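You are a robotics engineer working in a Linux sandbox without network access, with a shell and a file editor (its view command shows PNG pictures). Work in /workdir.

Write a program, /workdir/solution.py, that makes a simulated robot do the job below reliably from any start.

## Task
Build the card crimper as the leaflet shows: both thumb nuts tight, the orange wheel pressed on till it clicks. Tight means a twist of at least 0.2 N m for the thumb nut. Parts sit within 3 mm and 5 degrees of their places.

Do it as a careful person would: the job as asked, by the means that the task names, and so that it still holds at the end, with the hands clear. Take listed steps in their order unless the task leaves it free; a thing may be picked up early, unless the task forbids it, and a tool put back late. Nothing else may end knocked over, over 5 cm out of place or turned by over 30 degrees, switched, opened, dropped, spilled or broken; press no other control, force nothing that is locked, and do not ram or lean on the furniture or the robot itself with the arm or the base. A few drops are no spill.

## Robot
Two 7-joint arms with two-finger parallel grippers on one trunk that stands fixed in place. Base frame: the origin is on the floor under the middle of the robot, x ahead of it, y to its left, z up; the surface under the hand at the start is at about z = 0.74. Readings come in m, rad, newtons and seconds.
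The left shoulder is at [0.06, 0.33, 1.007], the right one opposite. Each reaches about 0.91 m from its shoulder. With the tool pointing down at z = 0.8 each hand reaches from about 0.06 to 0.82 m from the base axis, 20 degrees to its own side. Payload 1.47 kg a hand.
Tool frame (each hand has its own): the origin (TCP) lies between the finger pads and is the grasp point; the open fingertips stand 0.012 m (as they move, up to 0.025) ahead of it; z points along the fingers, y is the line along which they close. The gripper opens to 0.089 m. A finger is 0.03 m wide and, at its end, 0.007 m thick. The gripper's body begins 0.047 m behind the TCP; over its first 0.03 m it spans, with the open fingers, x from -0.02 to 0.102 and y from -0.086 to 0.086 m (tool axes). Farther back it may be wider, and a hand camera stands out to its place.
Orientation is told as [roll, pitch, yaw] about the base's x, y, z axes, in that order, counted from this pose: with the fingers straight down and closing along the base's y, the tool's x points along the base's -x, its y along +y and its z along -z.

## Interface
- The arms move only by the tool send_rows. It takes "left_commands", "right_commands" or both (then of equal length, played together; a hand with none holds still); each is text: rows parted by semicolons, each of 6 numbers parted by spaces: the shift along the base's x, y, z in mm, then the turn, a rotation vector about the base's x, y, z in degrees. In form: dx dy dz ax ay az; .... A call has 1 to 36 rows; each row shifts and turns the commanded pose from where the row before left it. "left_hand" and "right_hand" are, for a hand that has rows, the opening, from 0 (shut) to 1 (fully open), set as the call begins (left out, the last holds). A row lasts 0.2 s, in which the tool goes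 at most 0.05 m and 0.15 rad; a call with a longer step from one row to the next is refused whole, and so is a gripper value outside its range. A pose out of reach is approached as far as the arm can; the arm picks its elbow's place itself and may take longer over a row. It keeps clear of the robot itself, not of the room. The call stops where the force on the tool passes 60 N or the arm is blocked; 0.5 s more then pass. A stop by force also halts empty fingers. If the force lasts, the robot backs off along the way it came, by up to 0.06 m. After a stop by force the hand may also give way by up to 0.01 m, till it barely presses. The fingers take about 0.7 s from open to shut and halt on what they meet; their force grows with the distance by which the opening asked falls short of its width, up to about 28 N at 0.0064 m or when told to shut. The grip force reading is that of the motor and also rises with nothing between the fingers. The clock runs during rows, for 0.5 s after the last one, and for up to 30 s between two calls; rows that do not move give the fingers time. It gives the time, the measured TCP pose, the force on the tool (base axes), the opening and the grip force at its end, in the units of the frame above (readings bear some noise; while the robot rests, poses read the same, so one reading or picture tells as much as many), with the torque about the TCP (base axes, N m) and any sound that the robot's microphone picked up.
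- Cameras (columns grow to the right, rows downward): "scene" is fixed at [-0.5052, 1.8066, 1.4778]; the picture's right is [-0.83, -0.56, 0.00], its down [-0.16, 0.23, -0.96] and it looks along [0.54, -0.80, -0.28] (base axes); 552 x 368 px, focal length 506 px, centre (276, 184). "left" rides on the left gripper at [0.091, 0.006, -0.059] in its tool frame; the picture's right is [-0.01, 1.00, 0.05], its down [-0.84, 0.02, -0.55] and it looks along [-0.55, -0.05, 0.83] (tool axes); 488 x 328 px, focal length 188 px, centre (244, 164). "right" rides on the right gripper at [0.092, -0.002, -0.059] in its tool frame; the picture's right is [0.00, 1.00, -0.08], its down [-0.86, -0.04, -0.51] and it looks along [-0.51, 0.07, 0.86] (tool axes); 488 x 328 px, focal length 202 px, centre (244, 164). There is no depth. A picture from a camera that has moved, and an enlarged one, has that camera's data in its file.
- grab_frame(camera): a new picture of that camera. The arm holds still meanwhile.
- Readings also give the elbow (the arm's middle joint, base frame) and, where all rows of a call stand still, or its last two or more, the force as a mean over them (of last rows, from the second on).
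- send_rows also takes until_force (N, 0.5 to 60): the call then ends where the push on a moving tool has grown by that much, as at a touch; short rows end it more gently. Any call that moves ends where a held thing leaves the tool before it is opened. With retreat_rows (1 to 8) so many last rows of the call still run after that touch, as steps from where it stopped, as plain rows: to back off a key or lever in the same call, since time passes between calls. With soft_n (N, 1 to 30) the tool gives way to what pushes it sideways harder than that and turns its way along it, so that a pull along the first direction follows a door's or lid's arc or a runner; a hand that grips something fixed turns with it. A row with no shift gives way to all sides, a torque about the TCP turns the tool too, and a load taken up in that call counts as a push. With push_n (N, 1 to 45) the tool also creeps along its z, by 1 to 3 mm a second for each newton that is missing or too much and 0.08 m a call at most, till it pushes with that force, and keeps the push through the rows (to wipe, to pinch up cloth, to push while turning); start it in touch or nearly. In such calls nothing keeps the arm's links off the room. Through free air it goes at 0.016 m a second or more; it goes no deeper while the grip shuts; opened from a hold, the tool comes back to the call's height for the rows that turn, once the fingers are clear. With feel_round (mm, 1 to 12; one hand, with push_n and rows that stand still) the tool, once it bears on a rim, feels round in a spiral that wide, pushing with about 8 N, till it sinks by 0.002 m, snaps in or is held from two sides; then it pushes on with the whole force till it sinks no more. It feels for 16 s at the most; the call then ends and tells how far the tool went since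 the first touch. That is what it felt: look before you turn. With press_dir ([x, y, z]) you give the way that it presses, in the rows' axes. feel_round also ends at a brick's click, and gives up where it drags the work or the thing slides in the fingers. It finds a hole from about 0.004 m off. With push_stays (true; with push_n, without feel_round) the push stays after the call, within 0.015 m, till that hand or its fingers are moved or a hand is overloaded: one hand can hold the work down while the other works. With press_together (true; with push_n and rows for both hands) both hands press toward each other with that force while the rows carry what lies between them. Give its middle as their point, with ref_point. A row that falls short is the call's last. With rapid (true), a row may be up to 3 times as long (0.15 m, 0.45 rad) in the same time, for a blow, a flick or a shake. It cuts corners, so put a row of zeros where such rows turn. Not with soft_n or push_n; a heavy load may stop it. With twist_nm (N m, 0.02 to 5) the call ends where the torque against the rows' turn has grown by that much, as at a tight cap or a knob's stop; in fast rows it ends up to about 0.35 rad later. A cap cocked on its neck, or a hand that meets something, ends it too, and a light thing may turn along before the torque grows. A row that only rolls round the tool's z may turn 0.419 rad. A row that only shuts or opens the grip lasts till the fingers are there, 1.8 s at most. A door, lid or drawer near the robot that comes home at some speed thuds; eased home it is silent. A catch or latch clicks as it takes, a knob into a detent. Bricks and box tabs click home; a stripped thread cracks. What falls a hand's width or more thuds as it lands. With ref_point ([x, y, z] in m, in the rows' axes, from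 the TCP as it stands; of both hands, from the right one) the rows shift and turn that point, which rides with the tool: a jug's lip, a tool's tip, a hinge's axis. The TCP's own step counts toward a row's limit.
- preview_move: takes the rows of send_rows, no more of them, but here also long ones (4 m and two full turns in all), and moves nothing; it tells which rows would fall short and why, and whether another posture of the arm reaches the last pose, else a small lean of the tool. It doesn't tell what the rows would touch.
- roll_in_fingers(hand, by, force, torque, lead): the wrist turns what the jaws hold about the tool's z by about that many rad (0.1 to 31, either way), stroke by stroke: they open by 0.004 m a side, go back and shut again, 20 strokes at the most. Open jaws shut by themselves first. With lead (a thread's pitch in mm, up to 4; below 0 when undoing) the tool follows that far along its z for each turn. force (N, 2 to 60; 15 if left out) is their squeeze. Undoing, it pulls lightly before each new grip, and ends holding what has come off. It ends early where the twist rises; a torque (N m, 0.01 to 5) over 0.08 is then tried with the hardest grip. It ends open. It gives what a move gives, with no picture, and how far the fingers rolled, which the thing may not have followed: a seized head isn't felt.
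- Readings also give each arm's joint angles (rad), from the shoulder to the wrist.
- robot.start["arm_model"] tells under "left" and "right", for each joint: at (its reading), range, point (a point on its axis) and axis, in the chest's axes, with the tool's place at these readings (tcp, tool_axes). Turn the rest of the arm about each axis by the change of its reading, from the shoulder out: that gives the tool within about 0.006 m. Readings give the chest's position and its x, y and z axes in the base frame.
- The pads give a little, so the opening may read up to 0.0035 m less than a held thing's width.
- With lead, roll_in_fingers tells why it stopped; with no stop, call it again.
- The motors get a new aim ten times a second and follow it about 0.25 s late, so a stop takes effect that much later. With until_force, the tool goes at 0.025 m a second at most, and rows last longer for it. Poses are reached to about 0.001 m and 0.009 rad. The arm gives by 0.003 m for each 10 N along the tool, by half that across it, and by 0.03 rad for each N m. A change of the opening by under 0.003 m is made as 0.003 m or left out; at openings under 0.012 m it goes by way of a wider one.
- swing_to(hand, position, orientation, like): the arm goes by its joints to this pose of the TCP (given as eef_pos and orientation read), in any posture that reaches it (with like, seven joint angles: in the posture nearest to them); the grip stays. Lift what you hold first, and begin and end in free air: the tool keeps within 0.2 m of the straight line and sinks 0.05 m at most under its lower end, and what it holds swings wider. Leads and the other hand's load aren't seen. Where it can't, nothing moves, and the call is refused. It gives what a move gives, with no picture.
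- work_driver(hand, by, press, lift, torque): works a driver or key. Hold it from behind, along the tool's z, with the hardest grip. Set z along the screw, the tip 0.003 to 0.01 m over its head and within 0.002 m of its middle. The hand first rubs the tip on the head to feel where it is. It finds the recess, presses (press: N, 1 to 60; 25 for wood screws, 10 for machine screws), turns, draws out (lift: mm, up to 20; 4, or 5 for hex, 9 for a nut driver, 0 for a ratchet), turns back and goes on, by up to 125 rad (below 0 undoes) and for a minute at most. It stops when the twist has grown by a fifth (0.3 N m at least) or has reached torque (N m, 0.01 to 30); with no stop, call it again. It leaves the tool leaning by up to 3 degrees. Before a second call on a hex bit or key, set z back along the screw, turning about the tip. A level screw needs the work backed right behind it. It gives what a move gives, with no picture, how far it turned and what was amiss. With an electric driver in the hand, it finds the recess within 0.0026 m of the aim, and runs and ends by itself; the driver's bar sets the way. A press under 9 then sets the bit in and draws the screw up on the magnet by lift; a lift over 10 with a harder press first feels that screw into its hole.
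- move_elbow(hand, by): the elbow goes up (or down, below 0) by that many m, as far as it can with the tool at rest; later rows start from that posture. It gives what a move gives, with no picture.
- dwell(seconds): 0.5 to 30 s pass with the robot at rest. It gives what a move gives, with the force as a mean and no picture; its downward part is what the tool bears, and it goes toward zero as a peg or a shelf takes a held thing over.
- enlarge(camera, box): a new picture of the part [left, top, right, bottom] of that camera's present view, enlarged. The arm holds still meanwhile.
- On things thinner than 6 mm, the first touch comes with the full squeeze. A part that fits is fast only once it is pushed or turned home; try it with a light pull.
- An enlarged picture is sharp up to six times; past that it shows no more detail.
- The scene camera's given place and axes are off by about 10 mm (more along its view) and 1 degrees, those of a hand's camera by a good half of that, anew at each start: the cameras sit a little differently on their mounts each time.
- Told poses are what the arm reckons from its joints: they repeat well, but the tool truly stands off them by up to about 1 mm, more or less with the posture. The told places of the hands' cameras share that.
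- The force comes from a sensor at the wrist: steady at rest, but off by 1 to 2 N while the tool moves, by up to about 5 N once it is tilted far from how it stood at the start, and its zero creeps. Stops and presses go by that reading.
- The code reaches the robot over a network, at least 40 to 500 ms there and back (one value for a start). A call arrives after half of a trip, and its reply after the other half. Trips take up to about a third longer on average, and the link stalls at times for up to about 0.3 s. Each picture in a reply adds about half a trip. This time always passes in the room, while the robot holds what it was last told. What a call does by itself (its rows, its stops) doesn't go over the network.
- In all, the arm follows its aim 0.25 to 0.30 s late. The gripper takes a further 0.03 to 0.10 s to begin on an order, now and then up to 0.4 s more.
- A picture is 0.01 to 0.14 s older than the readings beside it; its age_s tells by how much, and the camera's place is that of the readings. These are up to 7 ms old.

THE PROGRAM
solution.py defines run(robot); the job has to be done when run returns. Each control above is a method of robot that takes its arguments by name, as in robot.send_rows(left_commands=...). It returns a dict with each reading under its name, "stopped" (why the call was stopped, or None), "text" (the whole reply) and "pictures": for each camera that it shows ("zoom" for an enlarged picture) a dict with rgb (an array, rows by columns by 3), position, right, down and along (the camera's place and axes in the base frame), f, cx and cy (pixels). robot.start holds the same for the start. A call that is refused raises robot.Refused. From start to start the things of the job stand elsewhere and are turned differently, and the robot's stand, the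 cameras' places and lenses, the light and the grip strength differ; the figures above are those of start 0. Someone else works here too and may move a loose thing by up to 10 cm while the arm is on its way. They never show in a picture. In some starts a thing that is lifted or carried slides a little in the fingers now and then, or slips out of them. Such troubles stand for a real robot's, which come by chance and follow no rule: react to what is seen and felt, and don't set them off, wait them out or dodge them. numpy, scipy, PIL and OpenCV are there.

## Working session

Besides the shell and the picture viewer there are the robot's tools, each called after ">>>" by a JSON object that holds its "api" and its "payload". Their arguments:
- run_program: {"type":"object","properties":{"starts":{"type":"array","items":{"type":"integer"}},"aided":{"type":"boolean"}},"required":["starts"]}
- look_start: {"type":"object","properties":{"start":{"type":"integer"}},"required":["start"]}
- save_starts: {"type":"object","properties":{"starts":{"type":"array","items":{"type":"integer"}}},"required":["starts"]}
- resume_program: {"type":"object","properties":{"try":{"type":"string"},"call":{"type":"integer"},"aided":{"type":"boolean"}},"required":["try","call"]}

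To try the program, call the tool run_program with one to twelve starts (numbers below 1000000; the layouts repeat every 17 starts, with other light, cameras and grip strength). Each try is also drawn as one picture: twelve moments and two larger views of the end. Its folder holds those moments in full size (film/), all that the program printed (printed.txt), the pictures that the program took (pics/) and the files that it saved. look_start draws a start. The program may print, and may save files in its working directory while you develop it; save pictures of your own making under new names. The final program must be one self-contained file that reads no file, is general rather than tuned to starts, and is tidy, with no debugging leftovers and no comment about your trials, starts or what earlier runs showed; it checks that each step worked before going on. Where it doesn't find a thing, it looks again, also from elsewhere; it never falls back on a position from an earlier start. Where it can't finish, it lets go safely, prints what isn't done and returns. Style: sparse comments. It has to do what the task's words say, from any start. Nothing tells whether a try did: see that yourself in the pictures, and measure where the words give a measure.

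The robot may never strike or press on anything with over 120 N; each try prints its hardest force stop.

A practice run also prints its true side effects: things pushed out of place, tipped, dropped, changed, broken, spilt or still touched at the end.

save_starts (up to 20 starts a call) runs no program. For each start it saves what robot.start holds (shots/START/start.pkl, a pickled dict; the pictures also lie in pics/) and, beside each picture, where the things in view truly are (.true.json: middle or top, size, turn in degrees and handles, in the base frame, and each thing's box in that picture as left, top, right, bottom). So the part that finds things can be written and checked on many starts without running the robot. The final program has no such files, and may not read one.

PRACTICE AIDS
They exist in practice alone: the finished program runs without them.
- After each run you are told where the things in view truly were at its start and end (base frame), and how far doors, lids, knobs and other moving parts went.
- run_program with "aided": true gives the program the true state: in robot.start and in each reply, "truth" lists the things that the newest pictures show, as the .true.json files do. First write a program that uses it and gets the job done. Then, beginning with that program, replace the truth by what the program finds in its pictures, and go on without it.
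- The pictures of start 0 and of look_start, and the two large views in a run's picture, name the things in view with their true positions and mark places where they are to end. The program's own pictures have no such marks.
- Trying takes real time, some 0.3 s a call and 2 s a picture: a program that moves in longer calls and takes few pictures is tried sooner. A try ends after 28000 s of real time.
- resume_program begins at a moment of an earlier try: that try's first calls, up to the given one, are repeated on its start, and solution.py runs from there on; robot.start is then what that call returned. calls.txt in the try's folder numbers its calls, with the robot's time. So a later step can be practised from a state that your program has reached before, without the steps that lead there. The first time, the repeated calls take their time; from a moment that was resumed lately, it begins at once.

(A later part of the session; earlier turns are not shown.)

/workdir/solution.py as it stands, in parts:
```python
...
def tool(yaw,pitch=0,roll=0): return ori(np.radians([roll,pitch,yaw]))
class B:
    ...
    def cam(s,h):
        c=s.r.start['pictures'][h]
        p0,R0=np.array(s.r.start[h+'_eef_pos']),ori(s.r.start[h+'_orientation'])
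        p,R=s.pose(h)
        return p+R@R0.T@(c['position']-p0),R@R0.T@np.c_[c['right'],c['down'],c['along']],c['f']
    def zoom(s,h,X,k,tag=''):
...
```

View /tmp/m.png

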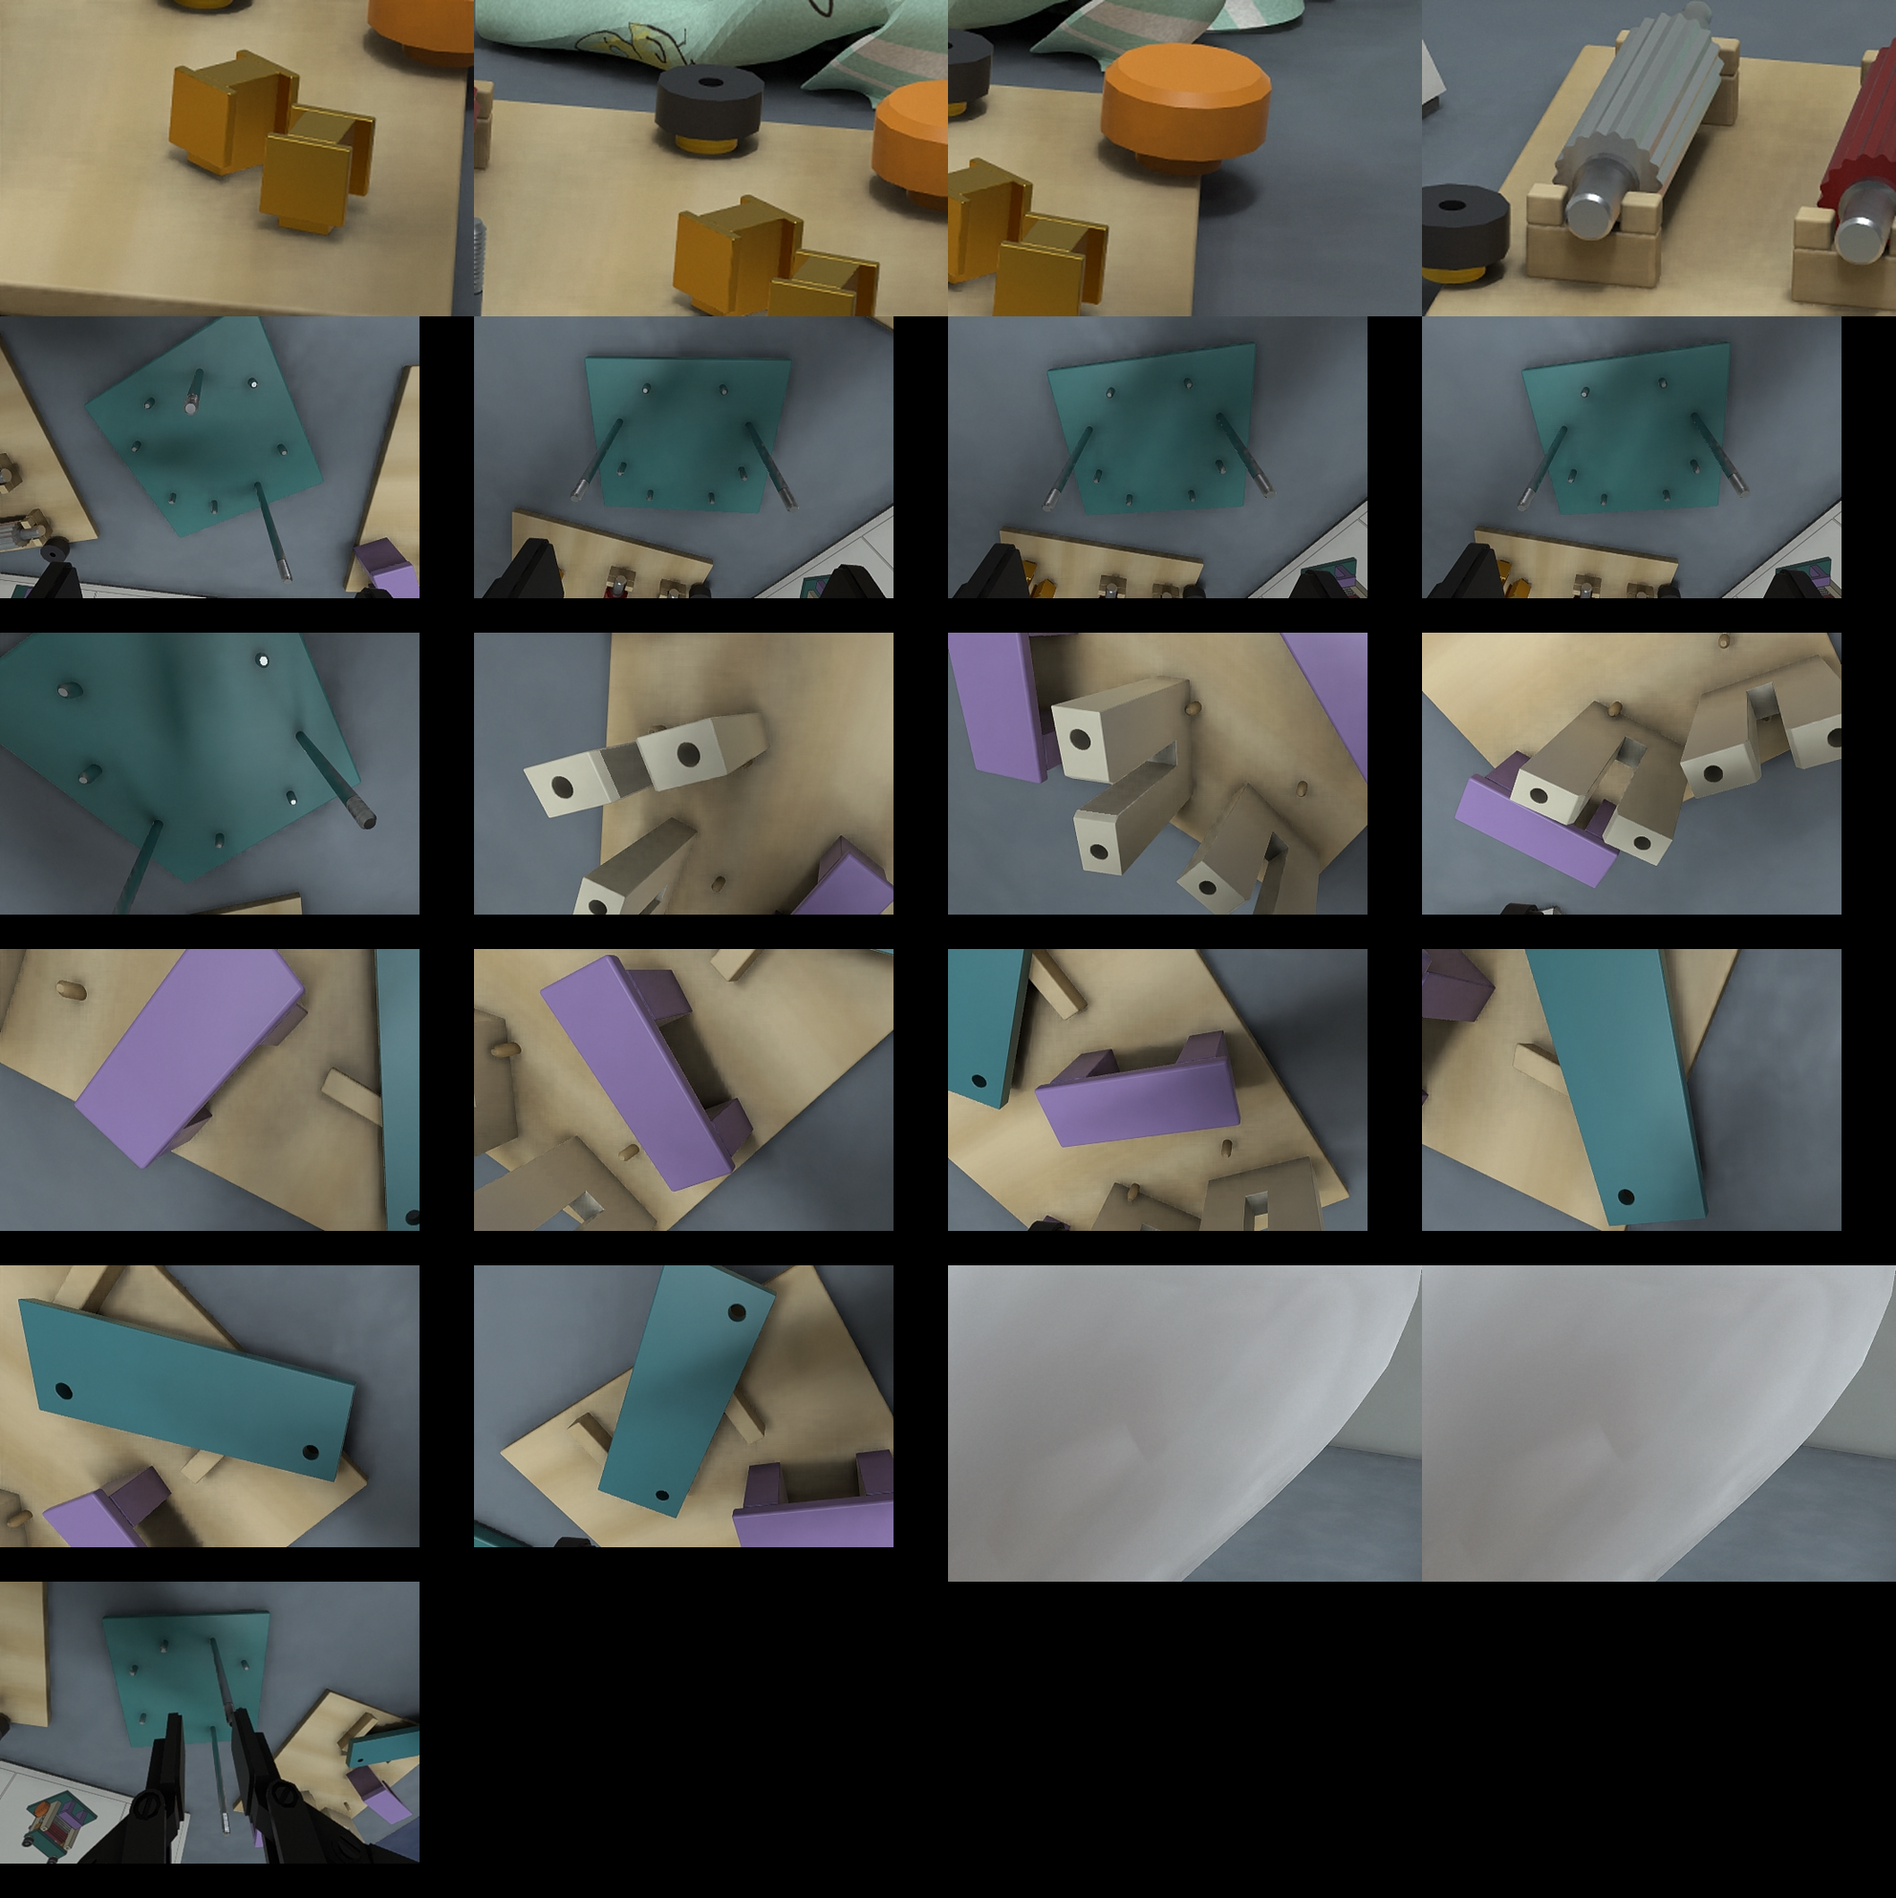

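```bash
cd /workdir
cat > src/a_geom.py <<'E'
"""Builds the card crimper. Lengths are in mm, angles in degrees, poses are 4x4 matrices."""
import itertools

import cv2
import numpy as np
from scipy import ndimage
from scipy.spatial import ConvexHull
from scipy.spatial.transform import Rotation

norm = np.linalg.norm
X, Y, Z = np.eye(3)


class Failed(Exception):
    """A step did not work."""


# ---------------------------------------------------------------- poses

def shift(x=0.0, y=0.0, z=0.0):
    T = np.eye(4)
    T[:3, 3] = x, y, z
    return T


def turn(vector):
    T = np.eye(4)
    T[:3, :3] = cv2.Rodrigues(np.radians(np.asarray(vector, float)))[0]
    return T


def rotvec(T):
    return Rotation.from_matrix(T[:3, :3]).as_rotvec(degrees=True)


def inv(T):
    return np.linalg.inv(T)


def apply(T, points):
    return np.asarray(points, float) @ T[:3, :3].T + T[:3, 3]


def unit(v):
    return v / np.maximum(norm(v, axis=-1, keepdims=True), 1e-12)


def frame(origin, z, y):
    """Pose with exactly this z axis and nearly this y axis."""
    T = shift(*origin)
    z = unit(np.asarray(z, float))
    x = unit(np.cross(y, z))
    T[:3, :3] = np.c_[x, np.cross(z, x), z]
    return T


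def nudged(T, step):
    """T shifted by step[:3] and turned about its own origin by step[3:6], in the outer axes."""
    out = turn(step[3:6]) @ T
    out[:3, 3] = T[:3, 3] + step[:3]
    return out


def between(A, B):
    return np.r_[B[:3, 3] - A[:3, 3], rotvec(B @ inv(A))]


def heading(v):
    return np.degrees(np.arctan2(v[1], v[0]))


def angle(a, b):
    return np.degrees(np.arccos(np.clip(unit(a) @ unit(b), -1, 1)))


def wrap(a):
    return (a + 180) % 360 - 180


# ---------------------------------------------------------------- shapes

class Convex:
    """Convex hull of some points, with its planes and creases."""

    def __init__(self, points):
        self.points = np.asarray(points, float)
        hull = ConvexHull(self.points)
        normals = hull.equations[:, :3]
        self.planes = hull.equations[np.unique(hull.equations.round(5) + 0.0, axis=0, return_index=True)[1]]
        self.facets = self.points[hull.simplices], normals
        creases = {}
        for i, k in itertools.product(range(len(normals)), range(3)):
            j = hull.neighbors[i, k]
            if normals[i] @ normals[j] < 0.9999:
                creases[tuple(sorted(np.delete(hull.simplices[i], k)))] = normals[i], normals[j]
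        self.creases = [(self.points[a], self.points[b], *creases[a, b]) for a, b in sorted(creases)]

    def distance(self, points):
        return (points @ self.planes[:, :3].T + self.planes[:, 3]).max(-1)

    def hides(self, points, eye, margin):
        start = points @ self.planes[:, :3].T + self.planes[:, 3] - margin
        slope = self.planes[:, :3] @ eye + self.planes[:, 3] - margin - start
        t = -start / np.where(np.abs(slope) < 1e-9, 1e-9, slope)
        first = np.where(slope < -1e-9, t, 0).max(1).clip(0, None)
        return first < np.where(slope >= -1e-9, t, 1).min(1).clip(None, 1)


def box(x, y, z):
    spans = [s if np.ndim(s) else (-s, s) for s in (x, y, z)]
    return np.array(list(itertools.product(*spans)), float)


def lathe(profile, x=0.0, y=0.0, sides=24, along_x=False):
    """Points of a turned body; the profile lists (radius, height)."""
    a = np.arange(sides) * 2 * np.pi / sides
    points = np.vstack([np.c_[x + r * np.cos(a), y + r * np.sin(a), np.full(sides, h)] for r, h in profile])
    return points[:, [2, 0, 1]] if along_x else points


class Shape:
    """A union of convex pieces, with points along its edges and over its skin."""

    def __init__(self, pieces, holes=(), scale=1.0, step=2.0):
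        self.pieces = [Convex(p * scale) for p in pieces]
        rows = []
        for index, piece in enumerate(self.pieces):
            for a, b, n1, n2 in piece.creases:
                count = max(1, int(norm(b - a) / scale / step + 0.437))
                rows += [np.r_[a + (b - a) * (k + 0.5) / count, unit(b - a), n1, n2, index] for k in range(count)]
        rows = np.array(rows)
        p, n1, n2 = rows[:, :3], rows[:, 6:9], rows[:, 9:12]
        seam = self.distance(p + 0.05 * (n1 + n2)) < 0
        for a, b in ((n1, n2), (n2, n1)):
            onward = unit(b - a * (a * b).sum(1, keepdims=True))
            seam |= self.distance(p + 0.2 * onward - 0.01 * a) < 0
        rows = list(rows[~seam])
        for x, y, z, radius, up in holes:
            for a in np.arange(16) * np.pi / 8:
                c, s = np.cos(a), np.sin(a)
                rows.append(np.r_[scale * np.array([x + radius * c, y + radius * s, z]), -s, c, 0, up * Z, up * Z, -1])
        rows = np.array(rows)
        self.edge, self.tangent, self.n1, self.n2 = (rows[:, k:k + 3] for k in (0, 3, 6, 9))
        self.owner = rows[:, 12].astype(int)
        self.sharp = ((self.n1 * self.n2).sum(1) < 0.8) | (self.owner < 0)
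        self.corners = np.vstack([piece.points for piece in self.pieces])
        self.low, self.high = self.corners.min(0), self.corners.max(0)
        self.middle = (self.low + self.high) / 2
        self.radius = norm(self.high - self.middle)
        self.skin, self.skin_normal = self.scatter(400)

    def scatter(self, count):
        triangles, normals = (np.vstack([piece.facets[k] for piece in self.pieces]) for k in (0, 1))
        area = norm(np.cross(triangles[:, 1] - triangles[:, 0], triangles[:, 2] - triangles[:, 0]), axis=1)
        chosen = np.searchsorted(np.cumsum(area), (np.arange(count) + 0.5) / count * area.sum())
        mix = np.random.default_rng(0).dirichlet(np.ones(3), count)
        points = np.einsum('ij,ijk->ik', mix, triangles[chosen])
        outer = self.distance(points + 0.1 * normals[chosen]) > 0
        return points[outer], normals[chosen][outer]

    def distance(self, points):
        return np.min([piece.distance(points) for piece in self.pieces], axis=0)

    def hides(self, points, eye, margin=-0.03):
        return np.any([piece.hides(points, eye, margin) for piece in self.pieces], axis=0)

    def edges_seen(self, eye):
        f1, f2 = (((eye - self.edge) * n).sum(1) > 0 for n in (self.n1, self.n2))
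        index = np.flatnonzero((f1 != f2) | (f1 & self.sharp))
        return index[~self.hides(self.edge[index], eye)]


E
cat > src/c_view.py <<'E'
# ---------------------------------------------------------------- pictures

class View:
    """A picture of a hand's camera, with the tool's pose at that moment."""

    def __init__(self, picture, arm):
        self.arm, self.gap = arm, arm.gap
        self.tool = camera_pose(picture) @ inv(arm.told_mount)
        self.rgb = np.asarray(picture['rgb'], np.uint8)
        self.f, self.centre = picture['f'], np.array([picture['cx'], picture['cy']]) - 0.5
        self.size = np.array(self.rgb.shape[1::-1])
        self.tone = cv2.GaussianBlur(np.log(self.rgb.astype(np.float32) + 25), (0, 0), 0.7)
        self.cache = {}

    @property
    def pose(self):
        return self.tool @ self.arm.mount

    def pixels(self, local):
        return local[..., :2] / np.maximum(local[..., 2:], 1.0) * self.f + self.centre

    def project(self, points):
        return self.pixels(apply(inv(self.pose), points))

    def inside(self, pixels, margin=2):
        return np.all((pixels >= margin) & (pixels <= self.size - 1 - margin), axis=-1)

    def cast(self, pixels, height):
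        """Where the rays of these pixels meet a level plane."""
        pose = self.pose
        pixels = np.atleast_2d(pixels)
        rays = np.c_[(pixels - self.centre) / self.f, np.ones(len(pixels))] @ pose[:3, :3].T
        return pose[:3, 3] + rays * (height - pose[2, 3]) / np.minimum(rays[:, 2:], -1e-3)

    def steps(self, pixels, normals, reach):
        """Strength of the picture's edges across each point, at every half pixel within reach."""
        offsets = np.arange(-2 * reach - 2, 2 * reach + 3) / 2
        line = pixels[:, None] + offsets[:, None] * normals[:, None]
        side = (normals[:, ::-1] * [1, -1])[:, None]
        tones = sum(sample(self.tone, line + k * side) for k in (-1.5, 0, 1.5)) / 3
        return offsets[1:-1], norm(tones[:, 2:] - tones[:, :-2], axis=2)

    def nearest_edges(self, pixels, normals, reach):
        offsets, strength = self.steps(pixels, normals, int(np.ceil(reach)))
        before, here, after = strength[:, :-2], strength[:, 1:-1], strength[:, 2:]
        peak = here * ((here >= before) & (here > after))
        best = (np.sqrt(peak) * np.exp(-(offsets[1:-1] / reach) ** 2)).argmax(1)
        rows = np.arange(len(best))
        a, b, c = before[rows, best], here[rows, best], after[rows, best]
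        fine = np.clip(0.25 * (c - a) / np.maximum(2 * b - a - c, 1e-6), -0.25, 0.25)
        return offsets[1:-1][best] + fine, np.clip((peak[rows, best] - 0.015) / 0.05, 0, 1)


def camera_pose(picture):
    T = shift(*np.array(picture['position']) * 1000)
    T[:3, :3] = Rotation.from_matrix(np.c_[picture['right'], picture['down'], picture['along']]).as_matrix()
    return T


def sample(image, pixels):
    grid = pixels.astype(np.float32)
    return cv2.remap(image, grid[..., 0], grid[..., 1], cv2.INTER_LINEAR, borderMode=cv2.BORDER_REPLICATE)


def outline(view, shape, local, screens):
    """Visible edge points of a shape; its pose and those of the screens are in the camera's frame."""
    index = shape.edges_seen(inv(local)[:3, 3])
    points = apply(local, shape.edge[index])
    pixels = view.pixels(points)
    along = view.pixels(points + 0.1 * shape.tangent[index] @ local[:3, :3].T) - pixels
    keep = view.inside(pixels, 3) & (points[:, 2] > 15) & (norm(along, axis=1) * points[:, 2] > 0.02 * view.f)
    for other, pose, margin in screens:
        back = inv(pose)
        keep[keep] = ~other.hides(apply(back, points[keep]), back[:3, 3], margin)
    return index[keep], pixels[keep], unit(along[keep])[:, ::-1] * [1, -1]


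def fit_edges(scene, spread, reaches, start=None):
    """Finds the x for which scene(x), a list of (view, shape, local pose, screens), lies on the pictures' edges."""
    spread = np.asarray(spread, float)
    x = np.zeros(len(spread)) if start is None else np.array(start, float)
    free = np.flatnonzero(spread > 0)
    for reach in reaches:
        items = scene(x)
        varied = [scene(x + 1e-3 * np.eye(len(x))[k]) for k in free]
        slopes, misses, weights = [], [], []
        for i, (view, shape, local, screens) in enumerate(items):
            index, pixels, normals = outline(view, shape, local, screens)
            if len(index):
                miss, weight = view.nearest_edges(pixels, normals, reach)
                moved = [view.pixels(apply(v[i][2], v[i][1].edge[index])) for v in varied]
                slopes.append(((np.array(moved) - pixels) * normals).sum(2).T / 1e-3)
                misses.append(miss)
                weights.append(weight)
        if not slopes:
            break
        J, miss, weight = np.vstack(slopes), np.concatenate(misses), np.concatenate(weights)
        prior = (1.0 + 0.5 * reach) ** 2 / spread[free] ** 2
        step = np.zeros(len(free))
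        for width in np.array([0.8, 0.5, 0.35, 0.25]) * max(reach, 2.0):
            w = weight / (1 + ((miss - J @ step) / width) ** 2) ** 2
            step = np.linalg.solve(J.T @ (J * w[:, None]) + np.diag(prior), J.T @ (w * miss) - prior * x[free])
        x[free] += step
    return x


E
cat > dev.py <<'E'
import pickle,sys,glob,json,os,time
for _f in sorted(glob.glob('/workdir/src/[a-w]_*.py')): exec(compile(open(_f).read(),_f,'exec'))
np.set_printoptions(precision=2,suppress=True,linewidth=200)
def read_pose(r,h):
    T=shift(*np.array(r[h+'_eef_pos'])*1000); T[:3,:3]=Rotation.from_euler('xyz',r[h+'_orientation']).as_matrix()@np.diag([-1.,1,-1]); return T
class FakeArm:
    def __init__(s,start,h):
        s.side=h; s.gap=88.9
        s.told_mount=inv(read_pose(start,h))@camera_pose(start['pictures'][h]) if h!='scene' else np.eye(4)
        s.mount=s.told_mount.copy()
def draw(items,out='/tmp/m.png',cols=3,k=1.5,crop=False):
    ims={};bb={}
    for view,shape,local,screens in items:
        if id(view) not in ims: ims[id(view)]=cv2.resize((255*(view.rgb/255.)**0.75).astype(np.uint8),None,fx=k,fy=k,interpolation=cv2.INTER_CUBIC); bb[id(view)]=[]
        if shape is None: continue
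        idx,px,n=outline(view,shape,local,screens)
        for p in px:
            q=(p+0.5)*k-0.5; bb[id(view)].append(q)
            cv2.circle(ims[id(view)],(int(q[0]*16),int(q[1]*16)),8,(0,255,0),-1,cv2.LINE_AA,4)
    L=[]
    for key,i in ims.items():
        if crop and bb[key]:
            b=np.array(bb[key]); lo=np.maximum(b.min(0)-20,0).astype(int); hi=(b.max(0)+20).astype(int); i=i[lo[1]:hi[1],lo[0]:hi[0]]
        L.append(i)
    tile(L,out,cols)
def tile(L,out='/tmp/m.png',cols=3):
    h=max(i.shape[0] for i in L);w=max(i.shape[1] for i in L);cols=min(cols,len(L))
    M=np.zeros((h*((len(L)+cols-1)//cols),w*cols,3),np.uint8)
    for j,i in enumerate(L): M[(j//cols)*h:(j//cols)*h+i.shape[0],(j%cols)*w:(j%cols)*w+i.shape[1]]=i if i.ndim==3 else i[...,None]
    cv2.imwrite(out,M[...,::-1])
E
cat > fit1.py <<'E'
from dev import *
st=pickle.load(open('shots/11/start.pkl','rb'))
arms={h:FakeArm(st,h) for h in('left','right','scene')}
S=pickle.load(open('runs/005_start11/shots.pkl','rb'))+pickle.load(open('runs/007_start11/shots.pkl','rb'))
V=[]
for p in S:
    v=View(p,arms[p['hand']]); v.tag=p['tag']; V.append(v)
s=1.075
D0=dict(hx=80,hy=75,h=10,rx=55,ry=22,rr=3,top=118,py=22,ph=24,fx=31,fy=56,fh=20,pr=3,tip=3,tr=1.6)
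def base(d):
    P=[box(d['hx'],d['hy'],(0,d['h']))]
    for a in(-1,1):
        P.append(lathe([(d['rr'],d['h']),(d['rr'],d['top']-1),(d['rr']-.8,d['top'])],a*d['rx'],d['ry']))
        P.append(lathe([(d['pr'],d['h']),(d['pr'],d['ph']-d['tip']),(d['tr'],d['ph'])],a*d['rx'],-d['py']))
        for b in(-1,1): P.append(lathe([(d['pr'],d['h']),(d['pr'],d['fh']-d['tip']),(d['tr'],d['fh'])],a*d['fx'],b*d['fy']))
    return Shape(P,scale=s,step=3)
if __name__=='__main__':
    T0=shift(558,2,743.3)@turn(32*Z)
    views=[v for v in V if v.tag=='base']
    plate=Shape([box(80,75,(0,10))],scale=s,step=3)
    def scene(x,sh):
        T=nudged(T0,x[:6]); M={'right':nudged(arms['right'].told_mount,x[6:12]),'left':nudged(arms['left'].told_mount,x[12:18])}
        return [(v,sh,inv(v.tool@M[v.arm.side])@T,[]) for v in views]
    sp=[3,3,3,0,0,1]+[5,5,5,.6,.6,.6]*2
    t=time.time()
    x=fit_edges(lambda x:scene(x,plate),sp,[16,12,8,6,4,3,2,2]); print(x,time.time()-t)
    pickle.dump(x,open('/tmp/x.pkl','wb'))
    draw([scene(x,base(D0))[i] for i in (1,2,3,7,8,12)],k=2,crop=True)
E
python3 fit1.py
```

```text
[ -0.48  -0.05  -2.05   0.     0.    -0.32   4.53  -1.9  -12.52   0.36  -0.07  -0.08  -5.76   0.29  10.06  -0.15   0.23  -0.52] 0.11724996566772461
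```

View /tmp/m.png

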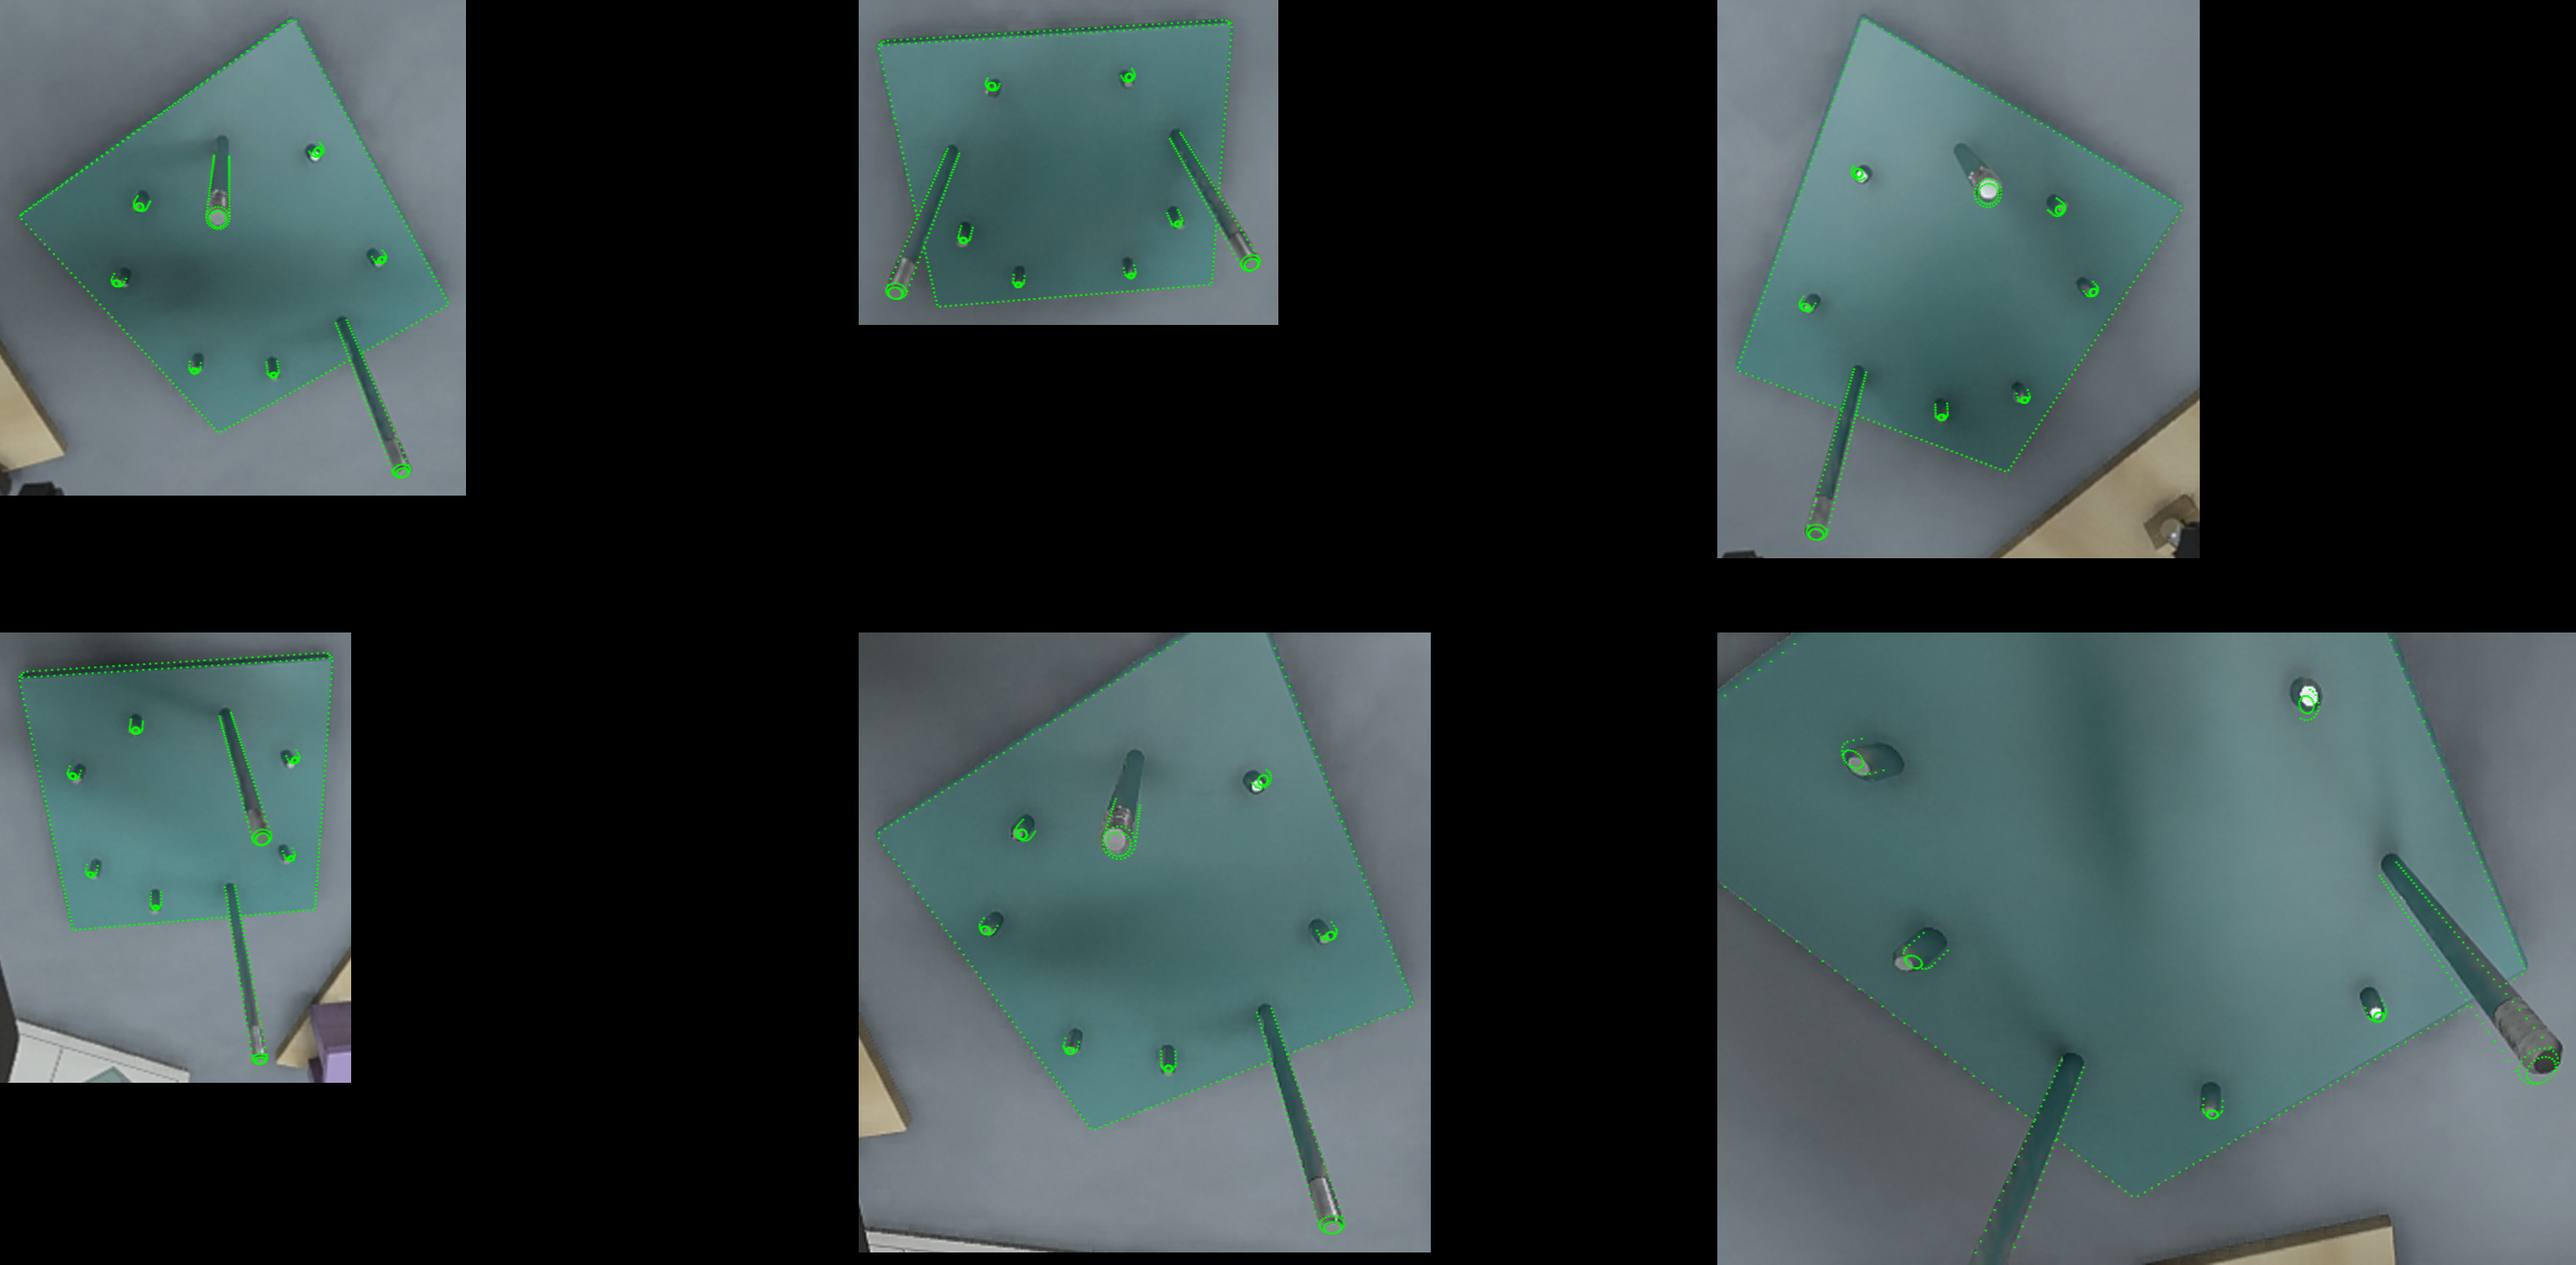

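```bash
cd /workdir; cat > fit2.py <<'E'
from fit1 import *
from functools import lru_cache
T0=shift(558,2,743.3)@turn(32*Z)
views=[v for v in V if v.tag=='base'][1:]
keys=['h','rx','ry','rr','top','py','ph','fx','fy','fh','pr','tr','hx','hy']
D0.update(fx=30,fy=56)
@lru_cache(50)
def mk(d): return base({**D0,**{k:D0[k]+e for k,e in zip(keys,d)}})
n=len(views)
def scene(x):
    T=nudged(T0,x[:6]); M={'right':nudged(arms['right'].told_mount,x[6:12]),'left':nudged(arms['left'].told_mount,x[12:18])}
    F={'right':x[18],'left':x[19]}
    sh=mk(tuple(x[20:20+len(keys)])); e=x[20+len(keys):].reshape(n,6)
    return [(v,sh,np.diag([1+F[v.arm.side]/100]*2+[1,1])@inv(nudged(v.tool,e[i])@M[v.arm.side])@T,[]) for i,v in enumerate(views)]
for fs,pv in((0,0),(3,0),(0,1),(3,1)):
    sp=[3,3,3,0,0,1]+[8,8,8,.6,.6,.6]*2+[fs,fs]+[1]*len(keys)+[.1*pv,.1*pv,.1*pv,.02*pv,.02*pv,.02*pv]*n
    x0=np.zeros(len(sp)); x0[:18]=pickle.load(open('/tmp/x.pkl','rb'))
    x=fit_edges(scene,sp,[6,4,3,2,2,2],x0)
    print(x[:20]); print({k:round(D0[k]+e,2) for k,e in zip(keys,x[20:].tolist())})
    if pv and not fs: print(x[20+len(keys):].reshape(n,6)); pickle.dump(x[:18],open('/tmp/x2.pkl','wb'))
    R=[]
    for v,sh,l,_ in scene(x):
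        i,p,nn=outline(v,sh,l,[]); m,w=v.nearest_edges(p,nn,2); R.append(np.median(np.abs(m[(w>.5)&(sh.owner[i]==0)])))
    print('res',np.array(R))
E
python3 fit2.py
python3 - <<'E'
import sys; sys.path.insert(0,'/workdir')
from dev import *
L=[]
for s in (11,2,7,15):
    st=pickle.load(open(f'/workdir/shots/{s}/start.pkl','rb'))
    L.append(cv2.resize((255*(st['pictures']['left']['rgb']/255.)**0.6).astype(np.uint8),None,fx=1.5,fy=1.5,interpolation=cv2.INTER_CUBIC))
tile(L,cols=2)
E
```

```text
[ -0.46   0.09  -1.43   0.     0.    -0.14   3.3   -2.14 -12.48   0.36  -0.01  -0.27  -5.78   0.74  10.11  -0.03   0.11  -0.63   0.     0.  ]
{'h': 10.84, 'rx': 55.12, 'ry': 22.06, 'rr': 2.84, 'top': 118.28, 'py': 22.11, 'ph': 23.78, 'fx': 30.23, 'fy': 53.82, 'fh': 19.35, 'pr': 2.88, 'tr': 0.62, 'hx': 79.49, 'hy': 74.52}
res [0.23 0.36 0.37 0.56 0.26 0.26 0.28 0.49 0.28 0.3  0.26 0.23]
[ -0.46   0.05  -1.03   0.     0.    -0.15   3.18  -2.1  -12.07   0.36   0.    -0.25  -4.97   0.46   9.06  -0.1    0.08  -0.66  -0.19   0.68]
{'h': 10.24, 'rx': 55.19, 'ry': 22.08, 'rr': 2.83, 'top': 117.81, 'py': 22.16, 'ph': 23.74, 'fx': 30.23, 'fy': 53.76, 'fh': 20.68, 'pr': 2.87, 'tr': 1.18, 'hx': 79.53, 'hy': 74.57}
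res [0.22 0.43 0.34 0.52 0.28 0.21 0.24 0.38 0.29 0.3  0.29 0.24]
[ -0.5    0.09  -1.47   0.     0.    -0.14   3.34  -2.15 -12.44   0.36  -0.01  -0.26  -5.73   0.8   10.2   -0.02   0.1   -0.6    0.     0.  ]
{'h': 10.85, 'rx': 55.15, 'ry': 22.02, 'rr': 2.84, 'top': 118.19, 'py': 22.12, 'ph': 23.89, 'fx': 30.22, 'fy': 53.88, 'fh': 19.4, 'pr': 2.88, 'tr': 0.71, 'hx': 79.48, 'hy': 74.51}
[[-0.02 -0.   -0.    0.    0.   -0.  ]
 [ 0.02 -0.03  0.   -0.   -0.    0.  ]
 [ 0.03 -0.01  0.   -0.   -0.    0.  ]
 [ 0.03 -0.03 -0.01 -0.   -0.    0.  ]
 [-0.03 -0.01  0.01 -0.    0.    0.  ]
 [-0.01 -0.05  0.   -0.    0.   -0.  ]
 [-0.01  0.    0.    0.   -0.    0.  ]
 [ 0.02  0.04  0.01  0.01 -0.   -0.  ]
 [-0.01 -0.01 -0.01 -0.    0.   -0.  ]
 [-0.03  0.02 -0.    0.    0.   -0.  ]
 [-0.    0.03 -0.    0.   -0.    0.  ]
 [ 0.02  0.04  0.    0.   -0.    0.  ]]
res [0.22 0.35 0.32 0.49 0.28 0.25 0.31 0.44 0.29 0.29 0.27 0.2 ]
[ -0.49   0.06  -0.17   0.     0.    -0.13   3.28  -2.22 -12.55   0.34   0.01  -0.27  -4.96   0.44   8.7   -0.13   0.11  -0.66   0.04   0.9 ]
{'h': 9.59, 'rx': 55.18, 'ry': 22.04, 'rr': 2.83, 'top': 117.12, 'py': 22.24, 'ph': 24.99, 'fx': 30.16, 'fy': 53.46, 'fh': 21.35, 'pr': 2.84, 'tr': 1.56, 'hx': 79.47, 'hy': 74.5}
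res [0.2  0.4  0.3  0.49 0.26 0.22 0.27 0.28 0.29 0.33 0.31 0.32]
```

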